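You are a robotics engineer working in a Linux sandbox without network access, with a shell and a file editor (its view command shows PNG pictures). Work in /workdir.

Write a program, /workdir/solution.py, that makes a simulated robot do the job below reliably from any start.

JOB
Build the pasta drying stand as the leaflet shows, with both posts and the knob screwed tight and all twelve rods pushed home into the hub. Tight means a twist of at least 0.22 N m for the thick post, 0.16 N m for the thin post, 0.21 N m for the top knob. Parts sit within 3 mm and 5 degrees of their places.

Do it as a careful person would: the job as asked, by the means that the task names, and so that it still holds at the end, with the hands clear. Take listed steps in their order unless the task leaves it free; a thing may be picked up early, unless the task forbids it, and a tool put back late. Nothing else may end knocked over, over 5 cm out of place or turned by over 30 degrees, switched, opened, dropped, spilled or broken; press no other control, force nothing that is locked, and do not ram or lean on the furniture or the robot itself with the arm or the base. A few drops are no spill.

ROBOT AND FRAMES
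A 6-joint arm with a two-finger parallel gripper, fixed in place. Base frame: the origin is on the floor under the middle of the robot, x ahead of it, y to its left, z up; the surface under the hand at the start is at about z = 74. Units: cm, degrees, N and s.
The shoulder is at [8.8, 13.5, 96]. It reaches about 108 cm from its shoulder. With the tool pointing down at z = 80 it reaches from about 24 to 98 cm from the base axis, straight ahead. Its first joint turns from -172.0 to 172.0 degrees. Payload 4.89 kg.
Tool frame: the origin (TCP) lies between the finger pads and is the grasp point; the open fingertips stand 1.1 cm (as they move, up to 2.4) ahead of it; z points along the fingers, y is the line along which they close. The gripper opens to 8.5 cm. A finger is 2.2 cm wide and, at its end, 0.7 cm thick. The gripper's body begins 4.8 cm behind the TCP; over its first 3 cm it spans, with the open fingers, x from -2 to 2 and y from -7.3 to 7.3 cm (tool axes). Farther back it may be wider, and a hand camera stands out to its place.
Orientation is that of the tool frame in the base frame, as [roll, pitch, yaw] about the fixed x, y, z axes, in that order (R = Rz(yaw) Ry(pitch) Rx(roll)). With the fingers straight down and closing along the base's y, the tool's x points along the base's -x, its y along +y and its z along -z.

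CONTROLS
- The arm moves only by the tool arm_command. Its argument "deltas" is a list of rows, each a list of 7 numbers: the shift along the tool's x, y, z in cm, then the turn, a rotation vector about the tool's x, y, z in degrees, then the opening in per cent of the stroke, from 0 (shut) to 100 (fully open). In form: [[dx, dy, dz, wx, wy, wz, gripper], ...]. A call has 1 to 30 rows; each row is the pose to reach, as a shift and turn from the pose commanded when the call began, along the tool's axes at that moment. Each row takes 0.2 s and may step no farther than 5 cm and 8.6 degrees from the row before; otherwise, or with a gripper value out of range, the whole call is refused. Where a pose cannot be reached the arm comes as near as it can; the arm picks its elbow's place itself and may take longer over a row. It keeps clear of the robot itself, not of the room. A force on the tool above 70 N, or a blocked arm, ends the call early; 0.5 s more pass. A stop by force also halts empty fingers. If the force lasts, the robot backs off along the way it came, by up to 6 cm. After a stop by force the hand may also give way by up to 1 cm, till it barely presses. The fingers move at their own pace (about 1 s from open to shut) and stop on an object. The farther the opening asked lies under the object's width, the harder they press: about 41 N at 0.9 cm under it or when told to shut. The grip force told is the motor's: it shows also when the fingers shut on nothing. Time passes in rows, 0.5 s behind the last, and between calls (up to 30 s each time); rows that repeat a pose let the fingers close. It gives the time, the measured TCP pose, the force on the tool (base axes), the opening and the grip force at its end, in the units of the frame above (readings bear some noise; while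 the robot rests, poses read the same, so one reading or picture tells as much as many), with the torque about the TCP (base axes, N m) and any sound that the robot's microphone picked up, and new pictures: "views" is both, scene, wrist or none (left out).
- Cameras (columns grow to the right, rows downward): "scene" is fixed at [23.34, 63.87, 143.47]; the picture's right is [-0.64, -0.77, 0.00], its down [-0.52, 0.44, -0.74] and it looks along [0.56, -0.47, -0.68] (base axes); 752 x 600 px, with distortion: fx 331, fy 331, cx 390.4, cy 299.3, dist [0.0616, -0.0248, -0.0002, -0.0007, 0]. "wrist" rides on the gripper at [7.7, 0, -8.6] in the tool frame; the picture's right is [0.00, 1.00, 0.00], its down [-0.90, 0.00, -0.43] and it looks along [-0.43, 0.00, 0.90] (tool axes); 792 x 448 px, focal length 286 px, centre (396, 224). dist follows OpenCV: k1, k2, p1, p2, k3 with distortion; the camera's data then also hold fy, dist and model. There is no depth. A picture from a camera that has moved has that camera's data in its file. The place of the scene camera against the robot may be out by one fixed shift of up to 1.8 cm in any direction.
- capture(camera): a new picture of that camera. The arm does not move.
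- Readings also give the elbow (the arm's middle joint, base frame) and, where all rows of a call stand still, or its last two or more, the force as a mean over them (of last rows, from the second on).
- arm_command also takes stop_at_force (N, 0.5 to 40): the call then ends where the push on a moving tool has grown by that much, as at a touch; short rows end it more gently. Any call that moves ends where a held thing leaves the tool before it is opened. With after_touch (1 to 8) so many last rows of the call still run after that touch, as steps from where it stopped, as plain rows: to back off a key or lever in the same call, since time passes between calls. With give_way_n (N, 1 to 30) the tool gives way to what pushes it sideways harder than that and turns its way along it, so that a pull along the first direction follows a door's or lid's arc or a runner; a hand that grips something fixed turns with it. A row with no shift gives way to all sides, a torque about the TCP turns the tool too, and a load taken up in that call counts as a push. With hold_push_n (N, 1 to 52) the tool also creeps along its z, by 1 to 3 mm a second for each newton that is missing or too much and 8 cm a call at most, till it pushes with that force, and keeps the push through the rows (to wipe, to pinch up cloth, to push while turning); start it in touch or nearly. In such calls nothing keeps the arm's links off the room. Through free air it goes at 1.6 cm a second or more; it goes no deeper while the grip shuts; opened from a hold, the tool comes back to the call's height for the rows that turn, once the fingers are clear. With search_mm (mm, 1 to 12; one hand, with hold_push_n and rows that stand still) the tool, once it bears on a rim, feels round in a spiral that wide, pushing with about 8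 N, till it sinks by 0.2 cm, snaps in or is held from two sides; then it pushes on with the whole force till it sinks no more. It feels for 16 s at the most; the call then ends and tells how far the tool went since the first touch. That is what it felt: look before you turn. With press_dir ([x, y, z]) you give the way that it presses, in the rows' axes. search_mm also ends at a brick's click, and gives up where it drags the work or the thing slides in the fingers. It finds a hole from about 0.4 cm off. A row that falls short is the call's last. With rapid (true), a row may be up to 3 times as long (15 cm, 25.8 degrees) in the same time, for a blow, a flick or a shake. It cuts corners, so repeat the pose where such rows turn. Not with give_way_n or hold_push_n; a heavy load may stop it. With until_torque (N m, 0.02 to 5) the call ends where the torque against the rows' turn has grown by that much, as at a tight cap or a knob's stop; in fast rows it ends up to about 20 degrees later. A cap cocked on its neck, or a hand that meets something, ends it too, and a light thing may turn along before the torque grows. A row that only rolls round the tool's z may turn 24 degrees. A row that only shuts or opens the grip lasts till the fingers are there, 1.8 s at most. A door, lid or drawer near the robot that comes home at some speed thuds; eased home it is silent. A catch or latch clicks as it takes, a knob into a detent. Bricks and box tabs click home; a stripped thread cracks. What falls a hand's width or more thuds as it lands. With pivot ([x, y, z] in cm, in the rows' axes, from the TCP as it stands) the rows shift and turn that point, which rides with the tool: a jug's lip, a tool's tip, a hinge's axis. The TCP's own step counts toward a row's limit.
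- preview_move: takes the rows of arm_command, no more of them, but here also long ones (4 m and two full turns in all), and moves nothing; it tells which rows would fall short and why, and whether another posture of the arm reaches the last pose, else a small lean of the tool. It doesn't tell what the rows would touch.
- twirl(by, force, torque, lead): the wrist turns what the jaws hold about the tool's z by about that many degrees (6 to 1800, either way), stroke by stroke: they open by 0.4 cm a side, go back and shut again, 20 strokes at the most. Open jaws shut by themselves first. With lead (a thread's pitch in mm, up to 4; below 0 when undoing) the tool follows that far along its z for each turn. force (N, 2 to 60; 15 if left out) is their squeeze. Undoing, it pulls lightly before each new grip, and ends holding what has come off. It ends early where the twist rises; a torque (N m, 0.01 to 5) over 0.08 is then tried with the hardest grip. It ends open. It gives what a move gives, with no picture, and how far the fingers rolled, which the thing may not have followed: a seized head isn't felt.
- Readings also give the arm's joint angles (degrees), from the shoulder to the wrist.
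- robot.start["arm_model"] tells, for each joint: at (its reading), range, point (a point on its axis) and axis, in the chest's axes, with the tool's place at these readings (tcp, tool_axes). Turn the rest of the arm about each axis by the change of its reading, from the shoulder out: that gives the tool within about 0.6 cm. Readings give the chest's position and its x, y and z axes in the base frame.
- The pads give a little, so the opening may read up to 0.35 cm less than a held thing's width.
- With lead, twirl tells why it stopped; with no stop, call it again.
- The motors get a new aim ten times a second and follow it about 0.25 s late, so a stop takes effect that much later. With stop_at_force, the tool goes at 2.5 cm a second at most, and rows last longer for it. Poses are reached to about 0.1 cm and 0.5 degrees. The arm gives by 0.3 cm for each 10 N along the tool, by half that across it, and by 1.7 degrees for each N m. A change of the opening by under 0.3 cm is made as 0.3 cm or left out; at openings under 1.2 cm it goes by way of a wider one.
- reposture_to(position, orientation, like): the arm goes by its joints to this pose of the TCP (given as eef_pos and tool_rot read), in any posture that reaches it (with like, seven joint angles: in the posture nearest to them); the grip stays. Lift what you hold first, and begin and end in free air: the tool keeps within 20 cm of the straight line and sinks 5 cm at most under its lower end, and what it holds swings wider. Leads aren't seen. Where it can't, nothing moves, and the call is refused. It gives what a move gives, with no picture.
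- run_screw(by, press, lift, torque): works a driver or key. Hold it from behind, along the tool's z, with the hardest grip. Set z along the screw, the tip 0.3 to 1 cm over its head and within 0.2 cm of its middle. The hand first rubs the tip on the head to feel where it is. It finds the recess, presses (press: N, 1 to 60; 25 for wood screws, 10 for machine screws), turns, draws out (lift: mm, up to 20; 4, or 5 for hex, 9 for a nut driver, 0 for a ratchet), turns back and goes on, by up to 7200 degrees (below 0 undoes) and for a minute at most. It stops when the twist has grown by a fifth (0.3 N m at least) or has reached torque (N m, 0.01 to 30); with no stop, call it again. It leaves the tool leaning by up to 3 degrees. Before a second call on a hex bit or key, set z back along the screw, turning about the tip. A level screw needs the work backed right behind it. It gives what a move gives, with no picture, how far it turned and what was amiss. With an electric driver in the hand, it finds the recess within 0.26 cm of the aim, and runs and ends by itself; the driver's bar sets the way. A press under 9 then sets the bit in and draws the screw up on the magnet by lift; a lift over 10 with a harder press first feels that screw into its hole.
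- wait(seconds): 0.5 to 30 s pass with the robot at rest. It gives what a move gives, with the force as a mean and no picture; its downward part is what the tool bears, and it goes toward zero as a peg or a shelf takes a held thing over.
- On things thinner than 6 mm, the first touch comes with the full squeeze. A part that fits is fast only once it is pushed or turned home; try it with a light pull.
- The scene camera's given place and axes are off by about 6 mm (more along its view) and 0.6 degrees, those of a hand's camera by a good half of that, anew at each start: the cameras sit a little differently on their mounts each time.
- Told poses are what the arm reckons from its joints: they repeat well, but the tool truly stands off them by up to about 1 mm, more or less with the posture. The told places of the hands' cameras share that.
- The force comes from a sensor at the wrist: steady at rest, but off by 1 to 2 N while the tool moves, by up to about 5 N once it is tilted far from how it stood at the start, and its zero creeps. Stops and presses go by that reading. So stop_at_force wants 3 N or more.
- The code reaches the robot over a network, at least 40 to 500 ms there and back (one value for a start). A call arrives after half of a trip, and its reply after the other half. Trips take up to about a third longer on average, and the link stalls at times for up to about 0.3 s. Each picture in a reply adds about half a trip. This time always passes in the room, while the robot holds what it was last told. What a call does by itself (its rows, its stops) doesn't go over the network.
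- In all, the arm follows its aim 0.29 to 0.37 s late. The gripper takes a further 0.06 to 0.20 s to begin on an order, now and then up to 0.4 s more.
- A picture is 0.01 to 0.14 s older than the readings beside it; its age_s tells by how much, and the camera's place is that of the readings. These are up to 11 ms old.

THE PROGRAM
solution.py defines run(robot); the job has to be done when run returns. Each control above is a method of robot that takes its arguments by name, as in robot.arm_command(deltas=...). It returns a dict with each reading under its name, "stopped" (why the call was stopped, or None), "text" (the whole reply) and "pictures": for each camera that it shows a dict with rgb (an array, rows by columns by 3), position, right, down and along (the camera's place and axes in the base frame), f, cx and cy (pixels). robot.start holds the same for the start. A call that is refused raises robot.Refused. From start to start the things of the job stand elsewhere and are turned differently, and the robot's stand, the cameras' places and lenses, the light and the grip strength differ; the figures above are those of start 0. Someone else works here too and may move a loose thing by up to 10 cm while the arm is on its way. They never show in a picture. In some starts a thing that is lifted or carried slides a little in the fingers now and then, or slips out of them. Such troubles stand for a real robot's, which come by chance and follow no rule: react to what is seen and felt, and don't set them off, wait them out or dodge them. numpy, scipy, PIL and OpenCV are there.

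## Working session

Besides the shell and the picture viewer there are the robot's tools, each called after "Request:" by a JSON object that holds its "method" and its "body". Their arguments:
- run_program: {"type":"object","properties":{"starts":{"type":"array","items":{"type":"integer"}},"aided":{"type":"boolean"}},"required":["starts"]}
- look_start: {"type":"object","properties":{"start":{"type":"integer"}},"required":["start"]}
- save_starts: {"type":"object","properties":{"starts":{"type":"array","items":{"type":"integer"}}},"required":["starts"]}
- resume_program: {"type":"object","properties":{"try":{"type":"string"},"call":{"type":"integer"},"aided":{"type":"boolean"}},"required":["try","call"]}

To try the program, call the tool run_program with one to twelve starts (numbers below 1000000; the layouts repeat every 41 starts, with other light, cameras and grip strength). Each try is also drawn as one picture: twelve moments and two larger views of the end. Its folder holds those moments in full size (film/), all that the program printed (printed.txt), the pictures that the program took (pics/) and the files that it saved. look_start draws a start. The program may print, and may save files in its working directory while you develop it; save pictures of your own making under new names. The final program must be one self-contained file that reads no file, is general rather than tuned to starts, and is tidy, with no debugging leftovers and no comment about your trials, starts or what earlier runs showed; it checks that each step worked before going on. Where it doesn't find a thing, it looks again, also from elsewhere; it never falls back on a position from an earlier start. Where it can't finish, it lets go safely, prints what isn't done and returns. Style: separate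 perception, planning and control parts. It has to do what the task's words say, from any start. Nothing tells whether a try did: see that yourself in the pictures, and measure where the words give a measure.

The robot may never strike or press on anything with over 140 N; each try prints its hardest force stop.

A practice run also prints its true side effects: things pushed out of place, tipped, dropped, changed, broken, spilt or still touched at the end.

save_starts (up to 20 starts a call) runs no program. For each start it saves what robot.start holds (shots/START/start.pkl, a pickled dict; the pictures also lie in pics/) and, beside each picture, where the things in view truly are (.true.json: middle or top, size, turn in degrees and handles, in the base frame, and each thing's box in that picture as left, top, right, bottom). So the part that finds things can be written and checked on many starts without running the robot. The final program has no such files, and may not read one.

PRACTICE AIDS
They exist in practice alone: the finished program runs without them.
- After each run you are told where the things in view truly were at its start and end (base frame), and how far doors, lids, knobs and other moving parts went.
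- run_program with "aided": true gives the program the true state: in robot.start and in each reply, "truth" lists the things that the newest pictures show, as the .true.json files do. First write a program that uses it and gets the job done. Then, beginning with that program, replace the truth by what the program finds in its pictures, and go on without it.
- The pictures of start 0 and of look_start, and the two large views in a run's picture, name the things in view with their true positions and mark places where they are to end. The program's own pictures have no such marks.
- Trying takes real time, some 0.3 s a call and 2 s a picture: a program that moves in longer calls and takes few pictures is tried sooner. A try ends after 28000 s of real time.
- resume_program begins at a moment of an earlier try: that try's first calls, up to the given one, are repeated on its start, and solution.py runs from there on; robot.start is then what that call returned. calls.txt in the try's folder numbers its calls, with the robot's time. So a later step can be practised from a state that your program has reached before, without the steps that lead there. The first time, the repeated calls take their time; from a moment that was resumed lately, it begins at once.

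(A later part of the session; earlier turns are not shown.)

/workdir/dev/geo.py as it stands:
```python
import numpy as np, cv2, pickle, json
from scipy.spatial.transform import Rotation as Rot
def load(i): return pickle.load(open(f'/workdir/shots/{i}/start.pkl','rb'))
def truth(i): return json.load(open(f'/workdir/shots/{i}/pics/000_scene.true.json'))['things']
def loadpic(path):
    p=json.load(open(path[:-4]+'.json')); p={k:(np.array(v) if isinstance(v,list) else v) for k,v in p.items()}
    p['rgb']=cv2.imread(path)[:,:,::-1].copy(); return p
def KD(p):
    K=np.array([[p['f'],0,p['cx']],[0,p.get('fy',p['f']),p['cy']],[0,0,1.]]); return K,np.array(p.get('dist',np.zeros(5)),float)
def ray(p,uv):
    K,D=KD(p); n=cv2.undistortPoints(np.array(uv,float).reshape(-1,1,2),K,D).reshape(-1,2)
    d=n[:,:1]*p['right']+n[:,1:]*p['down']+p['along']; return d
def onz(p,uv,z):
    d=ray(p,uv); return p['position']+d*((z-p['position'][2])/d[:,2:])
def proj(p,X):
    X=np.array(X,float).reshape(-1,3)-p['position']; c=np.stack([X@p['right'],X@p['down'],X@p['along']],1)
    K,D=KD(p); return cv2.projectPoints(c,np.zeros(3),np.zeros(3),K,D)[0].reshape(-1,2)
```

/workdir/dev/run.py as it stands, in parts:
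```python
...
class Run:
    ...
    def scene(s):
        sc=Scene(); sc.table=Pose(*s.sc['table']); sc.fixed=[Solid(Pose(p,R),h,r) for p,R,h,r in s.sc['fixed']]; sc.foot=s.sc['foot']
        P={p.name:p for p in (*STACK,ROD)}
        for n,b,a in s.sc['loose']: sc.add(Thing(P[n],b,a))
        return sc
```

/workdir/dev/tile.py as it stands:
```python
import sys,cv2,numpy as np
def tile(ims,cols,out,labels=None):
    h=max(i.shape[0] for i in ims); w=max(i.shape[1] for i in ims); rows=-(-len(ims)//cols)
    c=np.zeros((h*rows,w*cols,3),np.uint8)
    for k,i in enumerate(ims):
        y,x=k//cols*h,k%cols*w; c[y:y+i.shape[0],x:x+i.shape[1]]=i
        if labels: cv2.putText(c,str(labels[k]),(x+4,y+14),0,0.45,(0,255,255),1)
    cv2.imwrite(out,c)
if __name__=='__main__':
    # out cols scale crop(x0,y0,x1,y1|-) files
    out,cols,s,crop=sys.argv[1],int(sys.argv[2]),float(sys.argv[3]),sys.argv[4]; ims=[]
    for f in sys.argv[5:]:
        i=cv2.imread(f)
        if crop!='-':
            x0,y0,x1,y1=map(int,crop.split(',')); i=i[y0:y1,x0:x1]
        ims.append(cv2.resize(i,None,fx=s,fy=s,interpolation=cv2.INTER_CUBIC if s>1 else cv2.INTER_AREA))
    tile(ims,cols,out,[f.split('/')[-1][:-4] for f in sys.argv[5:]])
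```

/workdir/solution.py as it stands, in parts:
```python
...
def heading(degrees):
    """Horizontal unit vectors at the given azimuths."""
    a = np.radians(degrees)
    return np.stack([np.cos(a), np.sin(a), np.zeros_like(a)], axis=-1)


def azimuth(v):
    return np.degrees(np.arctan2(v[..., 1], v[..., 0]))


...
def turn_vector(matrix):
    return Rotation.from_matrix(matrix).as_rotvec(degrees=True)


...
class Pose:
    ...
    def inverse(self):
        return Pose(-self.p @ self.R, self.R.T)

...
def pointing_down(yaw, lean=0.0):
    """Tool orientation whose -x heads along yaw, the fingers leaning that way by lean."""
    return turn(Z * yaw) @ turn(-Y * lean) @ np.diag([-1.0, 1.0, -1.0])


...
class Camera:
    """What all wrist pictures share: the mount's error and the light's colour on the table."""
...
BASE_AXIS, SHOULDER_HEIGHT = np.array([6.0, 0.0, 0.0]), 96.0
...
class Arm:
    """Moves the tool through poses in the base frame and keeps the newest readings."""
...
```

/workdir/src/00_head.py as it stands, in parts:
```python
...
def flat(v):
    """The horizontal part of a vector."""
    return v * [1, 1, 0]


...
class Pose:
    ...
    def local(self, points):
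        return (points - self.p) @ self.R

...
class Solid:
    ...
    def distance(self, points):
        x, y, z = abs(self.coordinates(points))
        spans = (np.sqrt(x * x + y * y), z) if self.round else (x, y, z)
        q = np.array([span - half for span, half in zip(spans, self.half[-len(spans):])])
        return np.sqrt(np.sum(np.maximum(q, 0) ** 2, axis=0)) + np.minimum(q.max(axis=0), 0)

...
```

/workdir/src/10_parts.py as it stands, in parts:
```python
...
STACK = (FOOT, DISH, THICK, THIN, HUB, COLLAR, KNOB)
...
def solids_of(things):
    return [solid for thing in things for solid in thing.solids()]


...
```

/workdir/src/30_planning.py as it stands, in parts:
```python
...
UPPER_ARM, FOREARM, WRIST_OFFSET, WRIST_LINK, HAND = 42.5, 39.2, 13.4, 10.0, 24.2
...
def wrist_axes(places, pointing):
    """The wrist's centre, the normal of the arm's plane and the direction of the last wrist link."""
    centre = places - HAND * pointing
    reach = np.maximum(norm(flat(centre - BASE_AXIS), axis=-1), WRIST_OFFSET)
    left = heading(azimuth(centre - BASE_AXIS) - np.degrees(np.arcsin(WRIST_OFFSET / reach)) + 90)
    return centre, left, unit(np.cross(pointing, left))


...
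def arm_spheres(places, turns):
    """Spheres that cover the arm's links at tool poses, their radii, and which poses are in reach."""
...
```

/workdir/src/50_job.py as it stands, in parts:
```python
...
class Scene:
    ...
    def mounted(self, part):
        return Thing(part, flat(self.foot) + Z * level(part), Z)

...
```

```bash
cd /workdir; cat dev/hook.py; grep -n "leant\|hardest press\|robot's body" runs/03[0-9]_*/log.txt | cut -c1-260 | head -60
```

```text
# ---- development instrumentation
import pickle, time, traceback
def _f(v): return np.array2string(np.asarray(v,float),precision=2,suppress_small=True,separator=',').replace(' ','')
_LOG=open('log.txt','w'); _N=[0]; _T={}
def _log(*a): print(*a,file=_LOG,flush=True)
_send=Arm.send
def _s(self,rows,**o):
    r=_send(self,rows,**o); l=self.reply; _N[0]+=1
    extra=[x for x in l['text'].split('\n') if not x.startswith('stopped') and x.split(':')[0] not in('clock','eef_pos','tool_rot','force','torque','grip_width','grasp_force','joint angles','elbow','chest position','chest axes',"joints allow a turn about the tool's z of",'mean force','stopped','truth') and x]
    who=[f.name for f in traceback.extract_stack()[-6:-1] if f.name not in('follow','w','_s','persist')]
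    _log(' c%d t%.0f'%(_N[0],l['clock']),'/'.join(who[-2:]),len(rows),_f(l['eef_pos']),'e',_f(self.pose.p-self.aim.p),'q7 %.0f'%l['joint angles'][6],'F',_f(l['force']),'Tz',l['torque'][2],'w',l['grip_width'],l['grasp_force'],(l['stopped'] or '')[:48],str(extra)[:260] if extra else '')
    return r
Arm.send=_s
_look=Arm.look; _V=[]
def _l(self):
    v=_look(self); _V.append((self.reply['clock'],v.told.p,v.told.R,v.tool.p,v.tool.R,self.width)); pickle.dump(_V,open('views.pkl','wb')); _log(' look',len(_V)-1); return v
Arm.look=_l
_fit=fit
def fit(views,thing,slack,solids=(),frame=None,reach=0.8):
    t,s=_fit(views,thing,slack,solids,frame,reach); who=traceback.extract_stack()[-2].name
    if who not in('<listcomp>','<genexpr>','find_parts'): _log('  fit',who,thing.part.name,_f(t.centre),'d',_f(t.centre-thing.centre),'ang %.1f sup %.2f'%(angle(t.axis,thing.axis),s))
    return t,s
def _wrap(name):
    f=getattr(Builder,name)
    def w(self,*a,**k):
        _log('>>',name,*[getattr(x,'name',None) or getattr(getattr(x,'part',None),'name','') for x in a]); t0=time.process_time()
        try: r=f(self,*a,**k)
        except (Mishap,Stuck) as e: _log('!!',name,e); raise
        if name=='survey':
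            s=self.scene; _log('cal',_f(self.camera.error),'foot',_f(s.foot),'cpu %.0f'%(time.process_time()-t0)); [_log('   ',t.part.name,_f(t.centre),_f(t.axis)) for t in s.loose if t.part is not ROD]; _log('    rods',len(s.all(ROD)))
            pickle.dump(dict(foot=s.foot,table=(s.table.p,s.table.R),fixed=[(x.pose.p,x.pose.R,x.half,x.round) for x in s.fixed],loose=[(t.part.name,t.base,t.axis) for t in s.loose],error=self.camera.error,tint=self.camera.tint),open('scene.pkl','wb'))
            if _STOP=='survey': raise Stuck('dev stop %d'%len(s.loose))
        if name=='check_load': _log('  load',_f(self.load.now.base),_f(self.load.now.axis),'agr %.2f %.2f'%(self.load.agreement,held_agreement(a[0],self.load.taken)),'slid %.2f'%self.load.now.apart(self.load.taken))
        if name=='measure_holes': _log('  phase %.2f'%self.scene.phase,_f(self.scene.foot))
        return r
    setattr(Builder,name,w)
for _n in ('survey','seek','take','shift','press_in','put_on','screw','tighten','measure_holes','insert_rod','recover','check_load','inspect','locate_stand','check_rods','put_back','withdraw'): _wrap(_n)
_fm=fit_mounted
def fit_mounted(views,place,solids):
    t,s=_fm(views,place,solids)
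    if place.part is ROD: _log('  rodend az %.0f ex %.2f yaw %.1f droop %.1f sup %.2f'%(azimuth(place.axis),(t.at(15)-place.at(15))@place.axis,wrap(azimuth(t.axis)-azimuth(place.axis)),np.degrees(t.axis[2]),s))
    else: _log('  seat',place.part.name,_f(t.base-place.base),'sup %.2f'%s)
    return t,s
_ph=Builder.push_home
def push_home(self,home,out,u):
    r=_ph(self,home,out,u); d=self.arm.pose.p-home.p; _log('  push az %.0f bank %.0f front %.0f'%(azimuth(out),np.degrees(np.arcsin(home.R[2,1])),home.R[:,0]@out),r,_f([d@out,d@np.cross(Z,out),d[2]])); return r
Builder.push_home=push_home
_fl=fit_loose
def fit_loose(view,guess,solids):
    t,s=_fl(view,guess,solids); _log('  loose',traceback.extract_stack()[-2].name,guess.part.name,_f(t.centre),'d',_f(t.centre-guess.centre),'ang %.1f sup %.2f agr %.2f'%(angle(t.axis,guess.axis),s,agreement(view,t,solids))); return t,s
_ho=hole_offset
def hole_offset(*a):
    r=_ho(*a); _log('  hole',r if r is None else '%.2f'%r); return r
_run=run
def run(robot):
    try: _run(robot)
    except Exception: _log(traceback.format_exc()); print(traceback.format_exc()[-600:])
    pickle.dump(_V,open('views.pkl','wb')); _log('cpu',time.process_time())
runs/030_start15/log.txt:401: c221 t680 pick/feel 18 [68.88,8.66,77.5] e [0.04,0.02,0.04] q7 32 F [0.,-1.1,0.2] Tz 0.01 w 2.24 0.0  ['the forearm leant on something, up to 5 N']
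runs/030_start15/log.txt:404: c222 t683 pick/grip 2 [68.92,8.66,77.5] e [0.08,0.02,0.04] q7 32 F [0.2,-1.1,0.5] Tz 0.0 w 0.96 44.6  ['the forearm leant on something, up to 10 N']
runs/030_start15/log.txt:408: c223 t685 pick/travel 3 [68.78,8.64,79.95] e [-0.06,-0.,-0.01] q7 32 F [0.4,-0.6,-0.4] Tz 0.01 w 0.96 44.7  ['the forearm leant on something, up to 10 N']
runs/033_start28/log.txt:7: c4 t11 go/travel 13 [-2.67,-51.37,115.96] e [0.,0.,0.] q7 -14 F [0.,0.5,0.] Tz 0.01 w 8.53 0.1  ["out of reach, approached as far as the arm can: row 11 (row 11: the arm would meet the robot's body; short by 3.0 cm and 3.0 degrees)"
runs/033_start37/log.txt:442: c244 t696 go/travel 30 [86.65,-19.32,98.19] e [-0.05,-0.01,0.06] q7 153 F [1.2,-0.5,0.1] Tz 0.15 w 0.97 21.4  ['the forearm leant on something, up to 9 N']
runs/034_start19/log.txt:441: c248 t599 take/feel 17 [67.72,-9.14,77.72] e [0.04,0.04,0.21] q7 7 F [0.7,0.9,0.1] Tz 0.04 w 2.26 0.0  ['the forearm leant on something, up to 12 N']
runs/034_start19/log.txt:447: c249 t601 take/grip 2 [67.75,-9.15,77.73] e [0.07,0.03,0.22] q7 7 F [0.9,0.4,1.2] Tz 0.03 w 0.96 37.6  ['the forearm leant on something, up to 15 N']
runs/034_start19/log.txt:451: c250 t602 pick/travel 3 [67.6,-9.11,80.45] e [-0.08,0.07,-0.06] q7 7 F [-0.5,0.5,-0.1] Tz 0.03 w 0.96 37.8  ['the forearm leant on something, up to 10 N']
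runs/034_start30/log.txt:334: c173 t479 take/feel 16 [80.79,-10.23,77.15] e [0.03,-0.03,0.1] q7 10 F [0.2,0.3,0.1] Tz 0.04 w 5.01 0.1  ['the forearm leant on something, up to 10 N']
runs/034_start30/log.txt:338: c174 t481 take/grip 2 [80.74,-10.24,77.17] e [-0.02,-0.04,0.12] q7 10 F [-0.1,0.6,3.3] Tz 0.02 w 3.28 36.7  ['the forearm leant on something, up to 11 N']
runs/035_start2/log.txt:385: c208 t554 take/feel 16 [77.81,-0.04,77.94] e [0.18,-0.02,0.48] q7 8 F [-0.6,-0.3,0.6] Tz 0.02 w 2.2 0.1  ['the forearm leant on something, up to 30 N']
runs/035_start2/log.txt:391: c209 t556 take/travel 3 [79.34,-0.64,86.25] e [-0.05,0.03,-0.02] q7 8 F [-0.5,-0.1,0.1] Tz 0.02 w 2.2 0.1  ['the forearm leant on something, up to 32 N', 'hardest press of base, trunk or arm so far: 31 N']
runs/035_start2/log.txt:393: c210 t558 go/travel 5 [72.5,0.52,101.5] e [-0.01,0.06,0.] q7 -12 F [-0.2,-0.1,0.1] Tz 0.01 w 2.2 0.1  ['hardest press of base, trunk or arm so far: 31 N']
runs/035_start2/log.txt:394: c211 t560 go/grip 2 [72.52,0.52,101.5] e [0.01,0.04,0.] q7 -12 F [-0.4,-0.2,0.] Tz 0.02 w 8.53 0.0  ['hardest press of base, trunk or arm so far: 31 N']
runs/035_start2/log.txt:396: c212 t564 go/travel 12 [75.58,-3.15,101.5] e [-0.01,0.01,0.] q7 -94 F [0.,0.1,0.3] Tz 0.01 w 8.53 0.1  ['hardest press of base, trunk or arm so far: 31 N']
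runs/035_start2/log.txt:398: c213 t569 go/travel 23 [75.56,4.07,101.51] e [0.02,-0.05,0.01] q7 72 F [-0.1,-0.3,0.3] Tz 0.02 w 8.53 0.1  ['hardest press of base, trunk or arm so far: 31 N']
runs/035_start2/log.txt:402: c214 t572 draw_back/travel 4 [75.59,4.14,106.54] e [0.03,0.03,0.04] q7 72 F [-0.3,-0.3,-0.4] Tz 0.01 w 8.53 0.0  ['hardest press of base, trunk or arm so far: 31 N']
runs/035_start2/log.txt:404: c215 t575 go/travel 10 [79.24,-0.67,86.23] e [-0.02,-0.04,-0.04] q7 8 F [-0.6,0.1,0.8] Tz 0.03 w 2.23 0.0  ['hardest press of base, trunk or arm so far: 31 N']
runs/035_start2/log.txt:410: c216 t577 take/travel 2 [79.,-0.53,84.26] e [0.04,0.02,-0.05] q7 8 F [-0.2,-0.4,0.6] Tz 0.01 w 2.23 0.0  ['hardest press of base, trunk or arm so far: 31 N']
runs/035_start2/log.txt:411: c217 t581 take/feel 17 [77.84,-0.12,78.05] e [0.25,-0.08,0.58] q7 9 F [-0.3,0.1,0.8] Tz 0.04 w 2.23 0.0  ['the forearm leant on something, up to 32 N', 'hardest press of base, trunk or arm so far: 32 N']
runs/035_start2/log.txt:417: c218 t583 take/travel 4 [79.34,-0.74,86.33] e [-0.01,-0.05,0.06] q7 8 F [-0.4,-0.2,0.2] Tz 0.0 w 2.23 0.0  ['the forearm leant on something, up to 32 N', 'hardest press of base, trunk or arm so far: 32 N']
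runs/035_start2/log.txt:419: c219 t585 go/travel 5 [72.46,0.49,101.54] e [0.06,-0.01,0.04] q7 -12 F [-0.1,0.,-0.1] Tz 0.02 w 2.23 0.0  ['hardest press of base, trunk or arm so far: 32 N']
runs/035_start2/log.txt:420: c220 t587 go/grip 2 [72.47,0.51,101.52] e [0.05,0.01,0.01] q7 -12 F [0.2,0.1,0.1] Tz 0.02 w 8.53 0.1  ['hardest press of base, trunk or arm so far: 32 N']
runs/035_start2/log.txt:422: c221 t591 go/travel 12 [75.52,-3.09,101.5] e [0.03,0.03,0.] q7 -94 F [-0.3,0.4,0.1] Tz 0.02 w 8.53 0.0  ['hardest press of base, trunk or arm so far: 32 N']
runs/035_start2/log.txt:424: c222 t596 go/travel 23 [75.47,4.21,101.49] e [0.04,0.04,-0.01] q7 72 F [-0.2,0.4,0.5] Tz 0.03 w 8.53 0.0  ['hardest press of base, trunk or arm so far: 32 N']
runs/035_start2/log.txt:428: c223 t599 draw_back/travel 4 [75.49,4.22,106.48] e [0.03,0.03,-0.02] q7 72 F [0.1,0.1,-0.1] Tz 0.0 w 8.53 0.1  ['hardest press of base, trunk or arm so far: 32 N']
runs/035_start2/log.txt:430: c224 t602 go/travel 10 [79.23,-0.62,86.25] e [-0.03,0.01,-0.03] q7 9 F [-0.4,-0.2,0.6] Tz 0.02 w 2.2 0.0  ['hardest press of base, trunk or arm so far: 32 N']
runs/035_start2/log.txt:436: c225 t604 take/travel 2 [79.02,-0.6,84.33] e [0.08,-0.07,0.01] q7 9 F [-0.4,-0.1,0.7] Tz 0.03 w 2.2 0.0  ['hardest press of base, trunk or arm so far: 32 N']
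runs/035_start2/log.txt:437: c226 t608 take/feel 18 [77.75,-0.07,77.91] e [0.17,-0.04,0.44] q7 9 F [-0.3,-0.3,0.4] Tz 0.01 w 2.2 0.0  ['the forearm leant on something, up to 27 N', 'hardest press of base, trunk or arm so far: 32 N']
runs/035_start2/log.txt:443: c227 t610 take/travel 4 [79.34,-0.71,86.32] e [0.01,-0.03,0.04] q7 9 F [-0.1,-0.3,0.] Tz 0.02 w 2.2 0.0  ['the forearm leant on something, up to 27 N', 'hardest press of base, trunk or arm so far: 32 N']
runs/035_start2/log.txt:445: c228 t612 go/travel 5 [72.37,0.51,101.52] e [-0.04,0.01,0.02] q7 -12 F [0.3,0.,0.1] Tz 0.02 w 2.2 0.0  ['hardest press of base, trunk or arm so far: 32 N']
runs/035_start2/log.txt:446: c229 t614 go/grip 2 [72.38,0.5,101.52] e [-0.01,-0.,0.01] q7 -12 F [0.1,-0.1,0.2] Tz 0.02 w 8.53 0.1  ['hardest press of base, trunk or arm so far: 32 N']
runs/035_start2/log.txt:448: c230 t618 go/travel 12 [75.48,-3.17,101.48] e [-0.01,-0.05,-0.02] q7 -94 F [-0.2,0.3,0.4] Tz 0.02 w 8.53 0.0  ['hardest press of base, trunk or arm so far: 32 N']
runs/035_start2/log.txt:450: c231 t624 go/travel 23 [75.4,4.14,101.48] e [-0.04,-0.03,-0.02] q7 72 F [0.,-0.2,0.2] Tz 0.03 w 8.53 0.2  ['hardest press of base, trunk or arm so far: 32 N']
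runs/035_start2/log.txt:454: c232 t627 draw_back/travel 4 [75.39,4.15,106.51] e [-0.03,-0.01,0.02] q7 72 F [-0.1,0.1,0.] Tz 0.01 w 8.53 0.0  ['hardest press of base, trunk or arm so far: 32 N']
runs/035_start2/log.txt:456: c233 t630 go/travel 10 [79.28,-0.64,86.27] e [0.01,0.01,-0.] q7 8 F [-0.4,-0.2,0.9] Tz 0.01 w 2.17 0.0  ['hardest press of base, trunk or arm so far: 32 N']
runs/035_start2/log.txt:462: c234 t631 take/travel 2 [79.03,-0.47,84.34] e [0.08,0.06,0.02] q7 9 F [-0.3,0.2,0.7] Tz 0.03 w 2.17 0.1  ['hardest press of base, trunk or arm so far: 32 N']
runs/035_start2/log.txt:463: c235 t636 take/feel 18 [77.79,-0.04,78.01] e [0.2,-0.01,0.54] q7 9 F [-0.3,0.1,0.7] Tz 0.02 w 2.17 0.1  ['the forearm leant on something, up to 35 N', 'hardest press of base, trunk or arm so far: 35 N']
runs/035_start2/log.txt:469: c236 t638 take/travel 4 [79.29,-0.65,86.26] e [-0.05,0.03,-0.01] q7 8 F [-0.5,0.,0.2] Tz 0.0 w 2.17 0.1  ['the forearm leant on something, up to 35 N', 'hardest press of base, trunk or arm so far: 35 N']
runs/035_start2/log.txt:471: c237 t639 go/travel 5 [72.47,0.43,101.53] e [0.06,-0.05,0.03] q7 -12 F [0.,0.4,0.3] Tz 0.02 w 2.17 0.2  ['hardest press of base, trunk or arm so far: 35 N']
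runs/035_start2/log.txt:472: c238 t642 go/grip 2 [72.48,0.43,101.52] e [0.05,-0.03,0.01] q7 -12 F [0.,0.2,0.2] Tz 0.02 w 8.49 0.0  ['hardest press of base, trunk or arm so far: 35 N']
runs/035_start2/log.txt:474: c239 t645 go/travel 12 [75.51,-3.16,101.54] e [0.01,-0.02,0.04] q7 -94 F [0.,0.3,0.3] Tz 0.02 w 8.49 0.0  ['hardest press of base, trunk or arm so far: 35 N']
runs/035_start2/log.txt:476: c240 t651 go/travel 23 [75.44,4.17,101.46] e [-0.,0.02,-0.04] q7 72 F [0.1,-0.2,0.4] Tz 0.03 w 8.49 0.1  ['hardest press of base, trunk or arm so far: 35 N']
runs/035_start2/log.txt:480: c241 t654 draw_back/travel 4 [75.43,4.17,106.48] e [-0.01,0.01,-0.01] q7 72 F [-0.2,0.4,-0.2] Tz 0.0 w 8.49 0.1  ['hardest press of base, trunk or arm so far: 35 N']
runs/035_start2/log.txt:482: c242 t657 go/travel 10 [79.3,-0.62,86.26] e [0.05,0.02,-0.02] q7 8 F [-0.3,-0.2,0.7] Tz 0.02 w 2.29 0.0  ['hardest press of base, trunk or arm so far: 35 N']
runs/035_start2/log.txt:488: c243 t658 take/travel 2 [78.96,-0.56,84.31] e [-0.,-0.04,-0.01] q7 9 F [-0.3,0.,0.6] Tz 0.02 w 2.29 0.1  ['hardest press of base, trunk or arm so far: 35 N']
runs/035_start2/log.txt:489: c244 t662 take/feel 17 [77.86,-0.16,78.06] e [0.26,-0.14,0.59] q7 9 F [-0.2,0.,0.4] Tz 0.02 w 2.29 0.0  ['the forearm leant on something, up to 37 N', 'hardest press of base, trunk or arm so far: 37 N']
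runs/035_start2/log.txt:495: c245 t664 take/travel 4 [79.39,-0.66,86.3] e [0.04,0.01,0.02] q7 9 F [-0.5,0.1,0.1] Tz 0.02 w 2.29 0.0  ['the forearm leant on something, up to 36 N', 'hardest press of base, trunk or arm so far: 37 N']
runs/035_start2/log.txt:497: c246 t666 go/travel 5 [72.36,0.44,101.48] e [-0.03,-0.05,-0.02] q7 -12 F [0.3,0.3,0.3] Tz 0.01 w 2.29 0.1  ['hardest press of base, trunk or arm so far: 37 N']
runs/035_start2/log.txt:498: c247 t668 go/grip 2 [72.37,0.44,101.47] e [-0.01,-0.03,-0.02] q7 -12 F [0.1,0.3,0.4] Tz 0.01 w 8.53 0.1  ['hardest press of base, trunk or arm so far: 37 N']
runs/035_start2/log.txt:500: c248 t672 go/travel 12 [75.43,-3.13,101.51] e [-0.05,-0.,0.01] q7 -94 F [-0.3,0.3,0.2] Tz 0.02 w 8.53 0.0  ['hardest press of base, trunk or arm so far: 37 N']
runs/035_start2/log.txt:502: c249 t677 go/travel 23 [75.39,4.18,101.49] e [-0.03,0.02,-0.01] q7 72 F [0.,-0.2,0.5] Tz 0.04 w 8.53 0.0  ['hardest press of base, trunk or arm so far: 37 N']
runs/035_start2/log.txt:506: c250 t680 draw_back/travel 4 [75.39,4.17,106.45] e [-0.03,-0.01,-0.05] q7 72 F [0.,-0.2,0.2] Tz 0.02 w 8.53 0.1  ['hardest press of base, trunk or arm so far: 37 N']
runs/035_start2/log.txt:508: c251 t683 go/travel 10 [79.26,-0.58,86.28] e [0.02,0.05,0.01] q7 8 F [-0.4,0.1,0.6] Tz 0.04 w 2.2 0.0  ['hardest press of base, trunk or arm so far: 37 N']
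runs/035_start2/log.txt:514: c252 t685 take/travel 2 [78.93,-0.54,84.32] e [-0.02,0.01,0.] q7 8 F [-0.5,-0.3,0.8] Tz 0.02 w 2.2 0.0  ['hardest press of base, trunk or arm so far: 37 N']
runs/035_start2/log.txt:515: c253 t689 take/feel 16 [77.85,-0.01,77.95] e [0.26,0.04,0.48] q7 9 F [0.,0.2,0.6] Tz 0.04 w 2.2 0.0  ['the forearm leant on something, up to 32 N', 'hardest press of base, trunk or arm so far: 37 N']
runs/035_start2/log.txt:521: c254 t691 take/travel 4 [79.32,-0.65,86.32] e [-0.02,0.05,0.05] q7 8 F [-0.4,0.,0.1] Tz 0.03 w 2.2 0.0  ['the forearm leant on something, up to 32 N', 'hardest press of base, trunk or arm so far: 37 N']
runs/035_start2/log.txt:523: c255 t693 go/travel 5 [72.35,0.57,101.44] e [-0.04,0.07,-0.06] q7 -12 F [0.1,0.2,0.2] Tz 0.04 w 2.2 0.1  ['hardest press of base, trunk or arm so far: 37 N']
runs/035_start2/log.txt:524: c256 t695 go/grip 2 [72.35,0.56,101.43] e [-0.02,0.03,-0.05] q7 -11 F [0.1,0.3,0.3] Tz 0.03 w 8.53 0.0  ['hardest press of base, trunk or arm so far: 37 N']
runs/035_start2/log.txt:526: c257 t698 go/travel 12 [75.45,-3.11,101.5] e [-0.02,0.01,-0.] q7 -94 F [0.,0.1,0.5] Tz 0.02 w 8.53 0.0  ['hardest press of base, trunk or arm so far: 37 N']
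```

```bash
cd /workdir; ls runs/035_start2 runs/035_start2/film; python3 - <<'E'
import pickle
s=pickle.load(open('shots/0/start.pkl','rb')) if __import__('os').path.exists('shots/0/start.pkl') else None
print(s.keys()); print(s['arm_model']); print(s['text'])
E
```

```text
runs/035_start2:
calls.txt
film
film.png
log.txt
pics
printed.txt
scene.pkl
solution.py
views.pkl

runs/035_start2/film:
00_0s.png
01_23s.png
02_63s.png
03_105s.png
04_135s.png
05_180s.png
06_227s.png
07_285s.png
08_361s.png
09_475s.png
10_587s.png
11_711s.png
dict_keys(['stopped', 'text', 'clock', 'eef_pos', 'tool_rot', 'force', 'torque', 'grip_width', 'grasp_force', 'joint angles', 'elbow', 'chest position', 'chest axes', 'pictures', 'arm_model'])
{'at': [-11.74, 6.63, 0.0, 96.07, 102.85, 90.05, -11.79], 'range': [[-170.0, 170.0], [-95.0, 112.0], [0.0, 0.0], [2.0, 164.0], [-66.0, 273.0], [-170.0, 170.0], [-175.0, 175.0]], 'point': [[6.0, 0.0, 0.0], [8.81, 13.51, 0.0], [8.81, 13.51, 0.0], [10.95, -0.31, 42.22], [48.39, -8.09, 33.59], [50.97, 4.34, 33.59], [60.79, 2.29, 23.62]], 'axis': [[0.0, 0.0, 1.0], [0.2035, 0.9791, 0.0], [0.0, 0.0, 0.0], [0.2035, 0.9791, 0.0], [-0.2035, -0.9791, 0.0], [-0.9791, 0.2035, -0.0026], [0.0024, -0.0014, -1.0]], 'slides': [False, False, False, False, False, False, False], 'tcp': [60.82, 2.27, 9.42], 'tool_axes': [[-1.0, -0.0008, -0.0024], [-0.0008, 1.0, -0.0014], [0.0024, -0.0014, -1.0]]}
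clock: 0.0
eef_pos: [60.81, 2.31, 105.42]
tool_rot: [-179.9, 0.1, -179.9]
force: [0.0, 0.0, 0.0]
torque: [0.0, 0.0, 0.0]
grip_width: 8.5
grasp_force: 0.0
joint angles: [-11.7, 6.6, 0.0, 96.1, 102.9, 90.1, -11.8]
elbow: [10.91, -0.3, 138.21]
chest position: [0.01, 0.0, 96.0]
chest axes: [[1.0, 0.0004, 0.0], [-0.0004, 1.0, 0.0], [0.0, 0.0, 1.0]]
```

```bash
cd /workdir; grep -l "leant" runs/*/log.txt | tr '\n' ' '; echo; for f in $(grep -l leant runs/*/log.txt); do echo $f; grep -m1 leant $f | cut -c1-220; done; cat dev/run.py; head -c 1500 runs/035_start2/calls.txt
```

```text
runs/023_start6/log.txt runs/023_start8/log.txt runs/030_start15/log.txt runs/033_start37/log.txt runs/034_start19/log.txt runs/034_start30/log.txt runs/035_start2/log.txt runs/035_start8/log.txt 
runs/023_start6/log.txt
 c150 t454 pick/feel 18 [51.01,-6.14,77.51] e [0.13,-0.05,0.32] q7 -25 F [-0.7,0.1,0.7] Tz 0.02 w 4.95 0.1  ['the forearm leant on something, up to 42 N', 'hardest press of base, trunk or arm so far: 42 N']
runs/023_start8/log.txt
 c218 t558 pick/feel 16 [68.25,-8.25,77.54] e [0.,0.,0.] q7 4 F [0.5,-0.5,0.6] Tz 0.01 w 2.18 0.1 stopped in row 16: the force on the tool changed ['the forearm leant on something, up to 15 N']
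runs/030_start15/log.txt
 c221 t680 pick/feel 18 [68.88,8.66,77.5] e [0.04,0.02,0.04] q7 32 F [0.,-1.1,0.2] Tz 0.01 w 2.24 0.0  ['the forearm leant on something, up to 5 N']
runs/033_start37/log.txt
 c244 t696 go/travel 30 [86.65,-19.32,98.19] e [-0.05,-0.01,0.06] q7 153 F [1.2,-0.5,0.1] Tz 0.15 w 0.97 21.4  ['the forearm leant on something, up to 9 N']
runs/034_start19/log.txt
 c248 t599 take/feel 17 [67.72,-9.14,77.72] e [0.04,0.04,0.21] q7 7 F [0.7,0.9,0.1] Tz 0.04 w 2.26 0.0  ['the forearm leant on something, up to 12 N']
runs/034_start30/log.txt
 c173 t479 take/feel 16 [80.79,-10.23,77.15] e [0.03,-0.03,0.1] q7 10 F [0.2,0.3,0.1] Tz 0.04 w 5.01 0.1  ['the forearm leant on something, up to 10 N']
runs/035_start2/log.txt
 c208 t554 take/feel 16 [77.81,-0.04,77.94] e [0.18,-0.02,0.48] q7 8 F [-0.6,-0.3,0.6] Tz 0.02 w 2.2 0.1  ['the forearm leant on something, up to 30 N']
runs/035_start8/log.txt
 c225 t591 take/feel 17 [68.26,-8.2,77.54] e [0.,0.,0.] q7 5 F [0.4,0.1,0.8] Tz -0.03 w 2.26 0.0 stopped in row 17: the force on the tool changed ['the forearm leant on something, up to 15 N']
from lib import *
class Run:
    def __init__(s,d):
        s.d=d if d.startswith('/') else '/workdir/'+d; s.sc=pickle.load(open(s.d+'/scene.pkl','rb')); s.V=pickle.load(open(s.d+'/views.pkl','rb'))
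        s.files=sorted(glob.glob(s.d+'/pics/*_wrist.png'),key=lambda f:int(os.path.basename(f).split('_')[0]))[1:]
        s.cam=Camera(); s.cam.error=s.sc['error']; s.cam.tint=s.sc['tint']
    def view(s,i):
        t,cp,cR,tp,tR,w=s.V[i]; p=loadpic(s.files[i]); v=View(p,Pose(tp,tR),w,s.cam); v.rgb=p['rgb']; return v
    def scene(s):
        sc=Scene(); sc.table=Pose(*s.sc['table']); sc.fixed=[Solid(Pose(p,R),h,r) for p,R,h,r in s.sc['fixed']]; sc.foot=s.sc['foot']
        P={p.name:p for p in (*STACK,ROD)}
        for n,b,a in s.sc['loose']: sc.add(Thing(P[n],b,a))
        return sc
1 1.7 s arm_command
2 3.1 s arm_command
3 3.3 s capture
4 5.7 s arm_command
5 5.9 s capture
6 9.5 s arm_command
7 9.7 s capture
8 12.6 s arm_command
9 12.8 s capture
10 15.0 s arm_command
11 15.1 s capture
12 17.5 s arm_command
13 17.6 s capture
14 22.6 s arm_command
15 22.7 s capture
16 26.2 s arm_command
17 26.3 s capture
18 30.0 s arm_command
19 30.1 s capture
20 32.7 s arm_command
21 32.8 s capture
22 38.5 s arm_command
23 38.7 s capture
24 42.0 s arm_command
25 42.2 s capture
26 47.8 s arm_command
27 48.0 s capture
28 63.3 s arm_command
29 63.4 s capture
30 64.8 s arm_command
31 69.0 s arm_command
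32 69.2 s capture
33 71.1 s arm_command
34 71.3 s capture
35 73.0 s arm_command
36 77.0 s arm_command
37 77.2 s capture
38 78.6 s arm_command
39 80.7 s arm_command
40 87.4 s arm_command
41 88.7 s arm_command
42 90.2 s arm_command
43 91.6 s arm_command
44 94.0 s arm_command
45 96.0 s arm_command
46 96.1 s capture
47 98.5 s arm_command
48 98.7 s capture
49 105.4 s arm_command
50 105.6 s capture
51 107.0 s arm_command
52 111.2 s arm_command
53 111.3 s capture
54 113.4 s arm_command
55 113.6 s capture
56 115.1 s arm_command
57 120.2 s arm_command
58 120.3 s capture
59 121.7 s arm_command
60 123.7 s arm_command
61 125.5 s arm_command
62 127.0 s arm_command
63 128.6 s arm_command
64 135.4 s arm_command
65 136.4 s arm_command
66 139.4 s arm_command
67 141.6 s arm_command
68 145.5 s arm_command
69 146.9 s arm_command
70 150.7 s arm_command
71 152.7 s arm_command
72 156.8 s arm_command
```

View /workdir/runs/035_start2/film/10_587s.png

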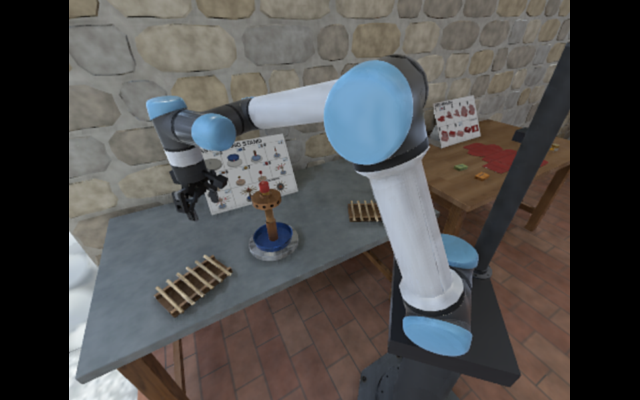

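```bash
cd /workdir/dev; cat lib.py | head -30; cat > t7.py <<'E'
from run import *
import re
cases=[('023_start6',150),('023_start8',218),('030_start15',221),('034_start19',248),('034_start30',173),('035_start2',208),('035_start8',225)]
for d,c in cases:
    try: r=Run('runs/'+d)
    except Exception as e: print(d,e); continue
    L=open(r.d+'/log.txt').read().split('\n')
    i=[k for k,l in enumerate(L) if l.startswith(' c%d '%c)][0]
    look=[int(l.split()[1]) for l in L[i:] if l.startswith(' look')][0]
    t,cp,cR,tp,tR,w=r.V[look]
    sc=r.scene()
    centre,left,link=wrist_axes(tp[None],tR[None,:,2])
    sph,rad,ok=arm_spheres(tp[None],tR[None])
    print(d,'tcp',tp.round(1),'pointing',tR[:,2].round(2),'foot',sc.foot.round(1))
    wrist=(centre-WRIST_LINK*link-WRIST_OFFSET*left)[0]
    F=Pose(wrist,np.column_stack([np.cross(left[0],Z),left[0],Z]))
    print('   wrist1',wrist.round(1),'knob top in (out,left,z) from wrist1',F.local(flat(sc.foot)+Z*102.1).round(1),'stud',F.local(flat(sc.foot)+Z*100.8).round(1),'elbow',F.local(sph[0,5]).round(1),'link',(link[0]@F.R).round(2))
    for name,sol in (('stand',solids_of(sc.mounted(p) for p in STACK)),('fixed',sc.fixed[1:])):
        g=np.min([s.distance(sph[0]) for s in sol],axis=0)-rad
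        print('   ',name,g.min().round(2),g.argmin())
E
python3 t7.py
```

```text
import glob,json,pickle,sys,time,os
sys.path.insert(0,'/workdir/dev')
for _f in sorted(glob.glob('/workdir/src/[0-9]*.py')): exec(compile(open(_f).read(),_f,'exec'))
from geo import loadpic
from tile import tile
np.set_printoptions(precision=2,suppress=True,linewidth=160)
_a=unit(np.array([-0.4323,0,0.9018])); CAMT=Pose(np.array([7.7,0,-8.6]),np.stack([Y,np.cross(_a,Y),_a],1))
def mkview(f,cam,w=8.5):
    p=loadpic(f); told=Pose(p['position'],np.column_stack([p[k] for k in('right','down','along')]))
    v=View(p,told@CAMT.inverse(),w,cam); v.rgb=p['rgb']; return v
def draw(v,things,solids=(),box_=None,s=1,reach=0.15):
    im=cv2.resize(v.rgb[...,::-1],None,fx=s,fy=s,interpolation=cv2.INTER_CUBIC)
    for t in things:
        e=find_edges(v,t,reach,solids); near=(abs(e.offsets)<np.maximum(1.2,0.09*norm(e.slopes,axis=1)))&(e.weights>0.25)
        for u,k in zip(v.project(e.points),near):
            x,y=((u+.5)*s).astype(int); im[y:y+1+(s>1),x:x+1+(s>1)]=(0,255,0) if k else (255,0,255)
    if box_ is not None:
        x0,y0,x1,y1=[int(c*s) for c in box_]; im=im[max(y0,0):y1,max(x0,0):x1]
    return im
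def crop(v,t,half=100,s=2,things=None,solids=()):
    c=np.clip(v.project(t.centre),half,v.size-half); return draw(v,things or [t],solids,(*(c-half),*(c+half)),s)
023_start6 tcp [51.  -6.1 77.5] pointing [ 0.   -0.01 -1.  ] foot [ 43.1 -19.8  74. ]
   wrist1 [ 36.2 -14.  101.7] knob top in (out,left,z) from wrist1 [ 8.7 -2.4  0.4] stud [ 8.7 -2.4 -0.9] elbow [-18.9  -0.   34.3] link [1.   0.   0.01]
    stand 1.21 15
    fixed 37.6 28
023_start8 tcp [68.2 -8.2 77.5] pointing [ 0.44  0.06 -0.9 ] foot [ 54.2 -21.1  74. ]
   wrist1 [ 43.5 -17.9  95.4] knob top in (out,left,z) from wrist1 [11.1  1.8  6.7] stud [11.1  1.8  5.4] elbow [-17.   -0.   35.3] link [0.92 0.   0.38]
    stand 1.08 16
    fixed 32.39 28
030_start15 tcp [68.9  8.7 77.5] pointing [-0.16  0.13 -0.98] foot [53.  -8.5 74. ]
   wrist1 [ 61.3  -6.7 102.9] knob top in (out,left,z) from wrist1 [-8.1 -2.8 -0.8] stud [-8.1 -2.8 -2.1] elbow [-29.1   0.   26.2] link [ 0.98  0.   -0.17]
    stand 0.47 13
    fixed 31.4 28
034_start19 tcp [67.7 -9.1 77.7] pointing [ 0. -0. -1.] foot [ 57.2 -25.8  74. ]
   wrist1 [ 53.5 -18.1 101.9] knob top in (out,left,z) from wrist1 [ 6.2 -6.   0.2] stud [ 6.2 -6.  -1.1] elbow [-26.5  -0.   28.9] link [1. 0. 0.]
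    stand 0.79 15
    fixed 35.2 28
034_start30 tcp [ 80.8 -10.2  77.2] pointing [-0.3   0.17 -0.94] foot [ 69.4 -19.1  74. ]
   wrist1 [ 74.6 -23.9 103.3] knob top in (out,left,z) from wrist1 [-6.5  2.8 -1.2] stud [-6.5  2.8 -2.5] elbow [-36.3  -0.   14.8] link [ 0.94 -0.   -0.34]
    stand -1.48 13
    fixed 25.97 28
035_start2 tcp [77.8 -0.  77.9] pointing [-0.19  0.07 -0.98] foot [ 62.6 -16.2  74. ]
   wrist1 [ 70.1 -12.9 103.6] knob top in (out,left,z) from wrist1 [-6.7 -4.7 -1.5] stud [-6.7 -4.7 -2.8] elbow [-33.5   0.   20.4] link [ 0.98  0.   -0.2 ]
    stand 0.53 13
    fixed 28.69 28
035_start8 tcp [68.3 -8.2 77.5] pointing [ 0.44  0.07 -0.9 ] foot [ 54.2 -21.1  74. ]
   wrist1 [ 43.5 -17.9  95.4] knob top in (out,left,z) from wrist1 [11.1  1.7  6.7] stud [11.1  1.7  5.4] elbow [-17.   -0.   35.3] link [0.92 0.   0.38]
    stand 1.11 16
    fixed 32.34 28
```

```bash
cd /workdir; grep -n "robot's body" runs/*/log.txt | cut -c1-330 | awk -F: '!s[$1]++' ; grep -n -B12 -m1 -A6 "12.03" runs/035_start20/log.txt | cut -c1-300; ls shots | tr '\n' ' '; cat dev/tile.py
```

```text
runs/023_start20/log.txt:7: c4 t12 go/travel 13 [-3.43,-52.96,115.93] e [0.,0.,0.] q7 -14 F [0.3,0.4,-0.3] Tz 0.0 w 8.51 0.1  ["out of reach, approached as far as the arm can: row 12 (row 12: the arm would meet the robot's body; short by 2.8 cm and 2.0 degrees)"]
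runs/023_start28/log.txt:7: c4 t11 go/travel 13 [-2.79,-51.4,115.98] e [0.,0.,0.] q7 -14 F [0.3,0.3,0.2] Tz -0.01 w 8.53 0.1  ["out of reach, approached as far as the arm can: row 11 (row 11: the arm would meet the robot's body; short by 2.9 cm and 3.0 degrees)"]
runs/033_start28/log.txt:7: c4 t11 go/travel 13 [-2.67,-51.37,115.96] e [0.,0.,0.] q7 -14 F [0.,0.5,0.] Tz 0.01 w 8.53 0.1  ["out of reach, approached as far as the arm can: row 11 (row 11: the arm would meet the robot's body; short by 3.0 cm and 3.0 degrees)"]
runs/035_start20/log.txt:7: c4 t12 go/travel 13 [-3.57,-52.95,116.05] e [0.,0.,0.] q7 -14 F [-0.1,0.6,-0.3] Tz -0.01 w 8.51 0.1  ["out of reach, approached as far as the arm can: row 12 (row 12: the arm would meet the robot's body; short by 2.6 cm and 2.0 degrees)"]
runs/035_start28/log.txt:7: c4 t11 go/travel 13 [-2.82,-51.3,116.02] e [0.,0.,0.] q7 -14 F [0.2,0.3,-0.4] Tz 0.02 w 8.53 0.1  ["out of reach, approached as far as the arm can: row 11 (row 11: the arm would meet the robot's body; short by 2.9 cm and 3.0 degrees)"]
86-  loose take thick post [70.27,-43.23,75.79] d [0.03,-0.06,0.] ang 0.1 sup 0.95 agr 0.94
87- c32 t132 take/grip 2 [68.83,-41.79,77.04] e [0.04,0.03,0.01] q7 -1 F [0.3,0.4,-0.6] Tz 0.0 w 3.55 41.7  
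88- look 20
89-  fit take thick post [70.3,-43.18,75.79] d [0.03,0.05,0.] ang 0.0 sup 0.90
90-  fit fit_held thick post [70.3,-43.18,75.79] d [-0.,0.,0.] ang 0.0 sup 0.90
91- c33 t134 pick/travel 3 [68.77,-41.81,80.01] e [-0.02,0.01,-0.02] q7 -1 F [0.7,0.3,-1.2] Tz -0.01 w 3.55 42.0  
92- c34 t140 go/travel 23 [17.68,-59.13,80.04] e [-0.,0.,-0.01] q7 -92 F [0.3,-0.2,-0.7] Tz 0.01 w 3.55 42.1  
93- c35 t143 set_down/feel 15 [17.71,-59.15,77.06] e [0.,0.,0.] q7 -92 F [0.7,0.,-0.5] Tz 0.02 w 3.55 41.7 stopped in row 15: the force on the tool changed 
94- c36 t145 release/grip 2 [17.71,-59.15,77.06] e [0.,0.,0.] q7 -92 F [0.2,0.5,-0.6] Tz 0.0 w 5.43 0.1  
95- c37 t147 release/travel 6 [17.75,-59.11,86.05] e [0.02,0.07,-0.01] q7 -92 F [-0.1,0.1,-0.6] Tz -0.01 w 5.43 0.2  
96->> put_on thick post
97->> take thick post 
98: c38 t154 go/travel 27 [12.03,-59.11,83.67] e [0.,0.,0.] q7 25 F [0.9,0.7,0.4] Tz -0.04 w 5.43 0.1  ["out of reach, approached as far as the arm can: row 21 (row 21: the arm would meet the robot's body; short by 0.2 cm and 4.0 degrees)"]
99-!! take the arm fell short
100-!! put_on the arm fell short
101->> recover
102- c39 t156 draw_back/travel 4 [12.03,-59.11,83.68] e [0.,0.,0.] q7 25 F [0.8,0.8,0.3] Tz -0.06 w 5.43 0.1  ["out of reach, approached as far as the arm can: row 1 (row 1: the arm would meet the robot's body; short by 1.7 cm and 0.0 degrees)"]
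103->> put_on thick post
104->> take thick post 
0 1 10 11 12 13 14 15 16 17 18 19 2 20 21 22 23 24 25 26 27 28 29 3 30 31 32 33 34 35 36 37 38 39 4 5 6 7 8 9 import sys,cv2,numpy as np
def tile(ims,cols,out,labels=None):
    h=max(i.shape[0] for i in ims); w=max(i.shape[1] for i in ims); rows=-(-len(ims)//cols)
    c=np.zeros((h*rows,w*cols,3),np.uint8)
    for k,i in enumerate(ims):
        y,x=k//cols*h,k%cols*w; c[y:y+i.shape[0],x:x+i.shape[1]]=i
        if labels: cv2.putText(c,str(labels[k]),(x+4,y+14),0,0.45,(0,255,255),1)
    cv2.imwrite(out,c)
if __name__=='__main__':
    # out cols scale crop(x0,y0,x1,y1|-) files
    out,cols,s,crop=sys.argv[1],int(sys.argv[2]),float(sys.argv[3]),sys.argv[4]; ims=[]
    for f in sys.argv[5:]:
        i=cv2.imread(f)
        if crop!='-':
            x0,y0,x1,y1=map(int,crop.split(',')); i=i[y0:y1,x0:x1]
        ims.append(cv2.resize(i,None,fx=s,fy=s,interpolation=cv2.INTER_CUBIC if s>1 else cv2.INTER_AREA))
    tile(ims,cols,out,[f.split('/')[-1][:-4] for f in sys.argv[5:]])
```

View /workdir/runs/035_start20/film.png

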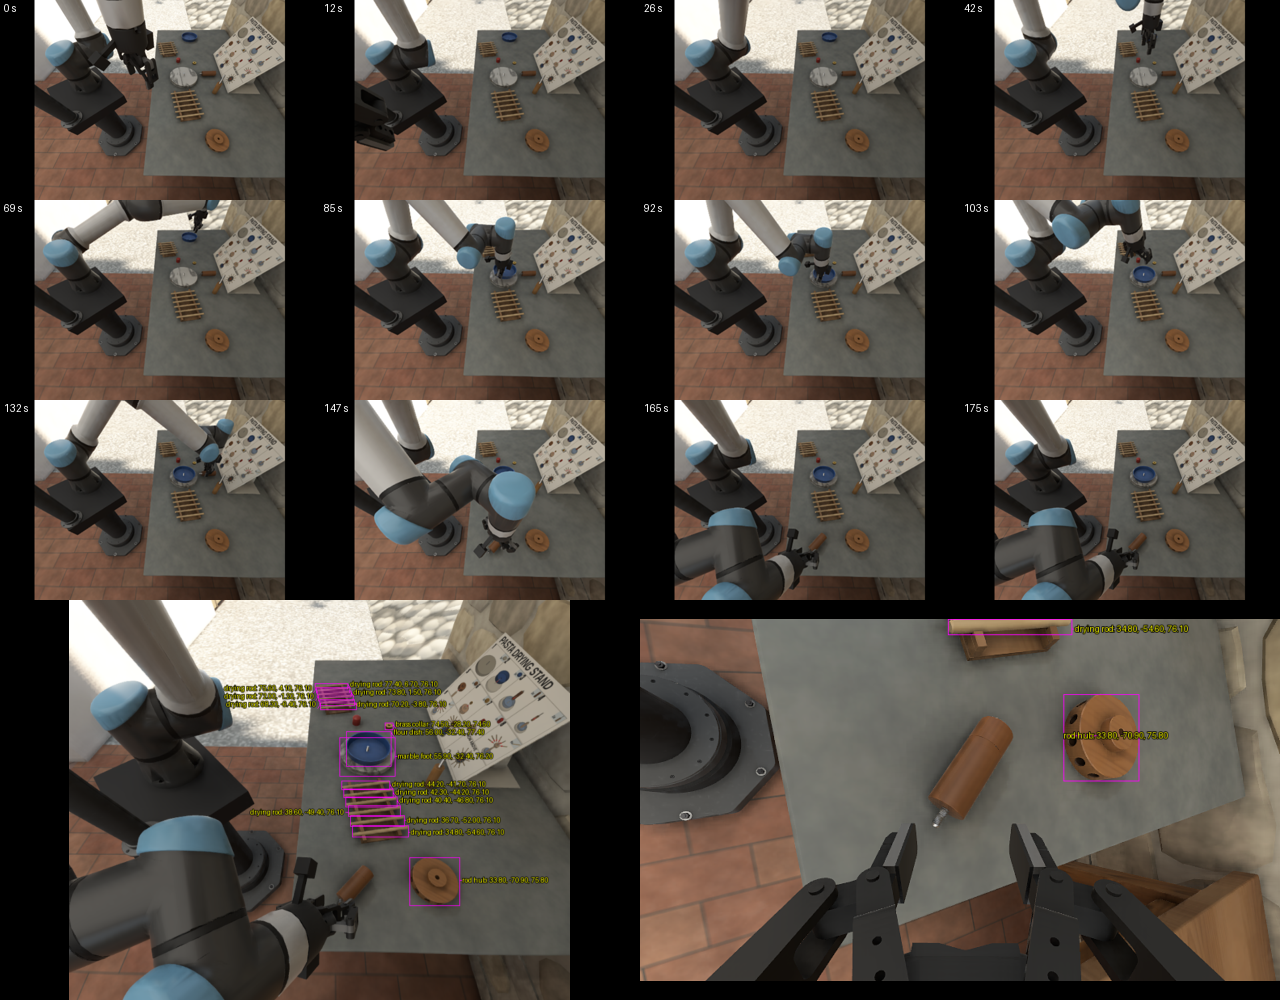

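```bash
cd /workdir; cp -r src dev/src_v5; cat src/[0-9]*.py > solution.py; cat >> solution.py <<'E'

def run(robot):
    import pickle
    arm=Arm(robot,Camera()); out=[]; first=True
    b0=azimuth(arm.aim.p-BASE_AXIS)
    for r,z,lean,sign in product((32,45,60,80),(79,96,116),(-25,0,40),(-1,1)):
        bs=b0+sign*np.linspace(0,1,30)*(150-sign*b0)
        poses=[Pose(BASE_AXIS+heading(b)*r+Z*z,pointing_down(b,lean)) for b in bs]
        steps=[arm.aim.inverse()@p for p in poses]
        rows=[[*map(float,s.p),*map(float,turn_vector(s.R)),100.0] for s in steps]
        try: t=robot.preview_move(deltas=rows)
        except robot.Refused as e: t={'text':'REFUSED '+str(e)}
        out.append((r,z,lean,sign,bs,[(p.p,p.R) for p in poses],t['text']))
        if first: print(t.keys(),t['text'][:1500]); first=False
    pickle.dump(out,open('probe.pkl','wb'))
E
python3 -m py_compile solution.py
```

```text
(no output)
```

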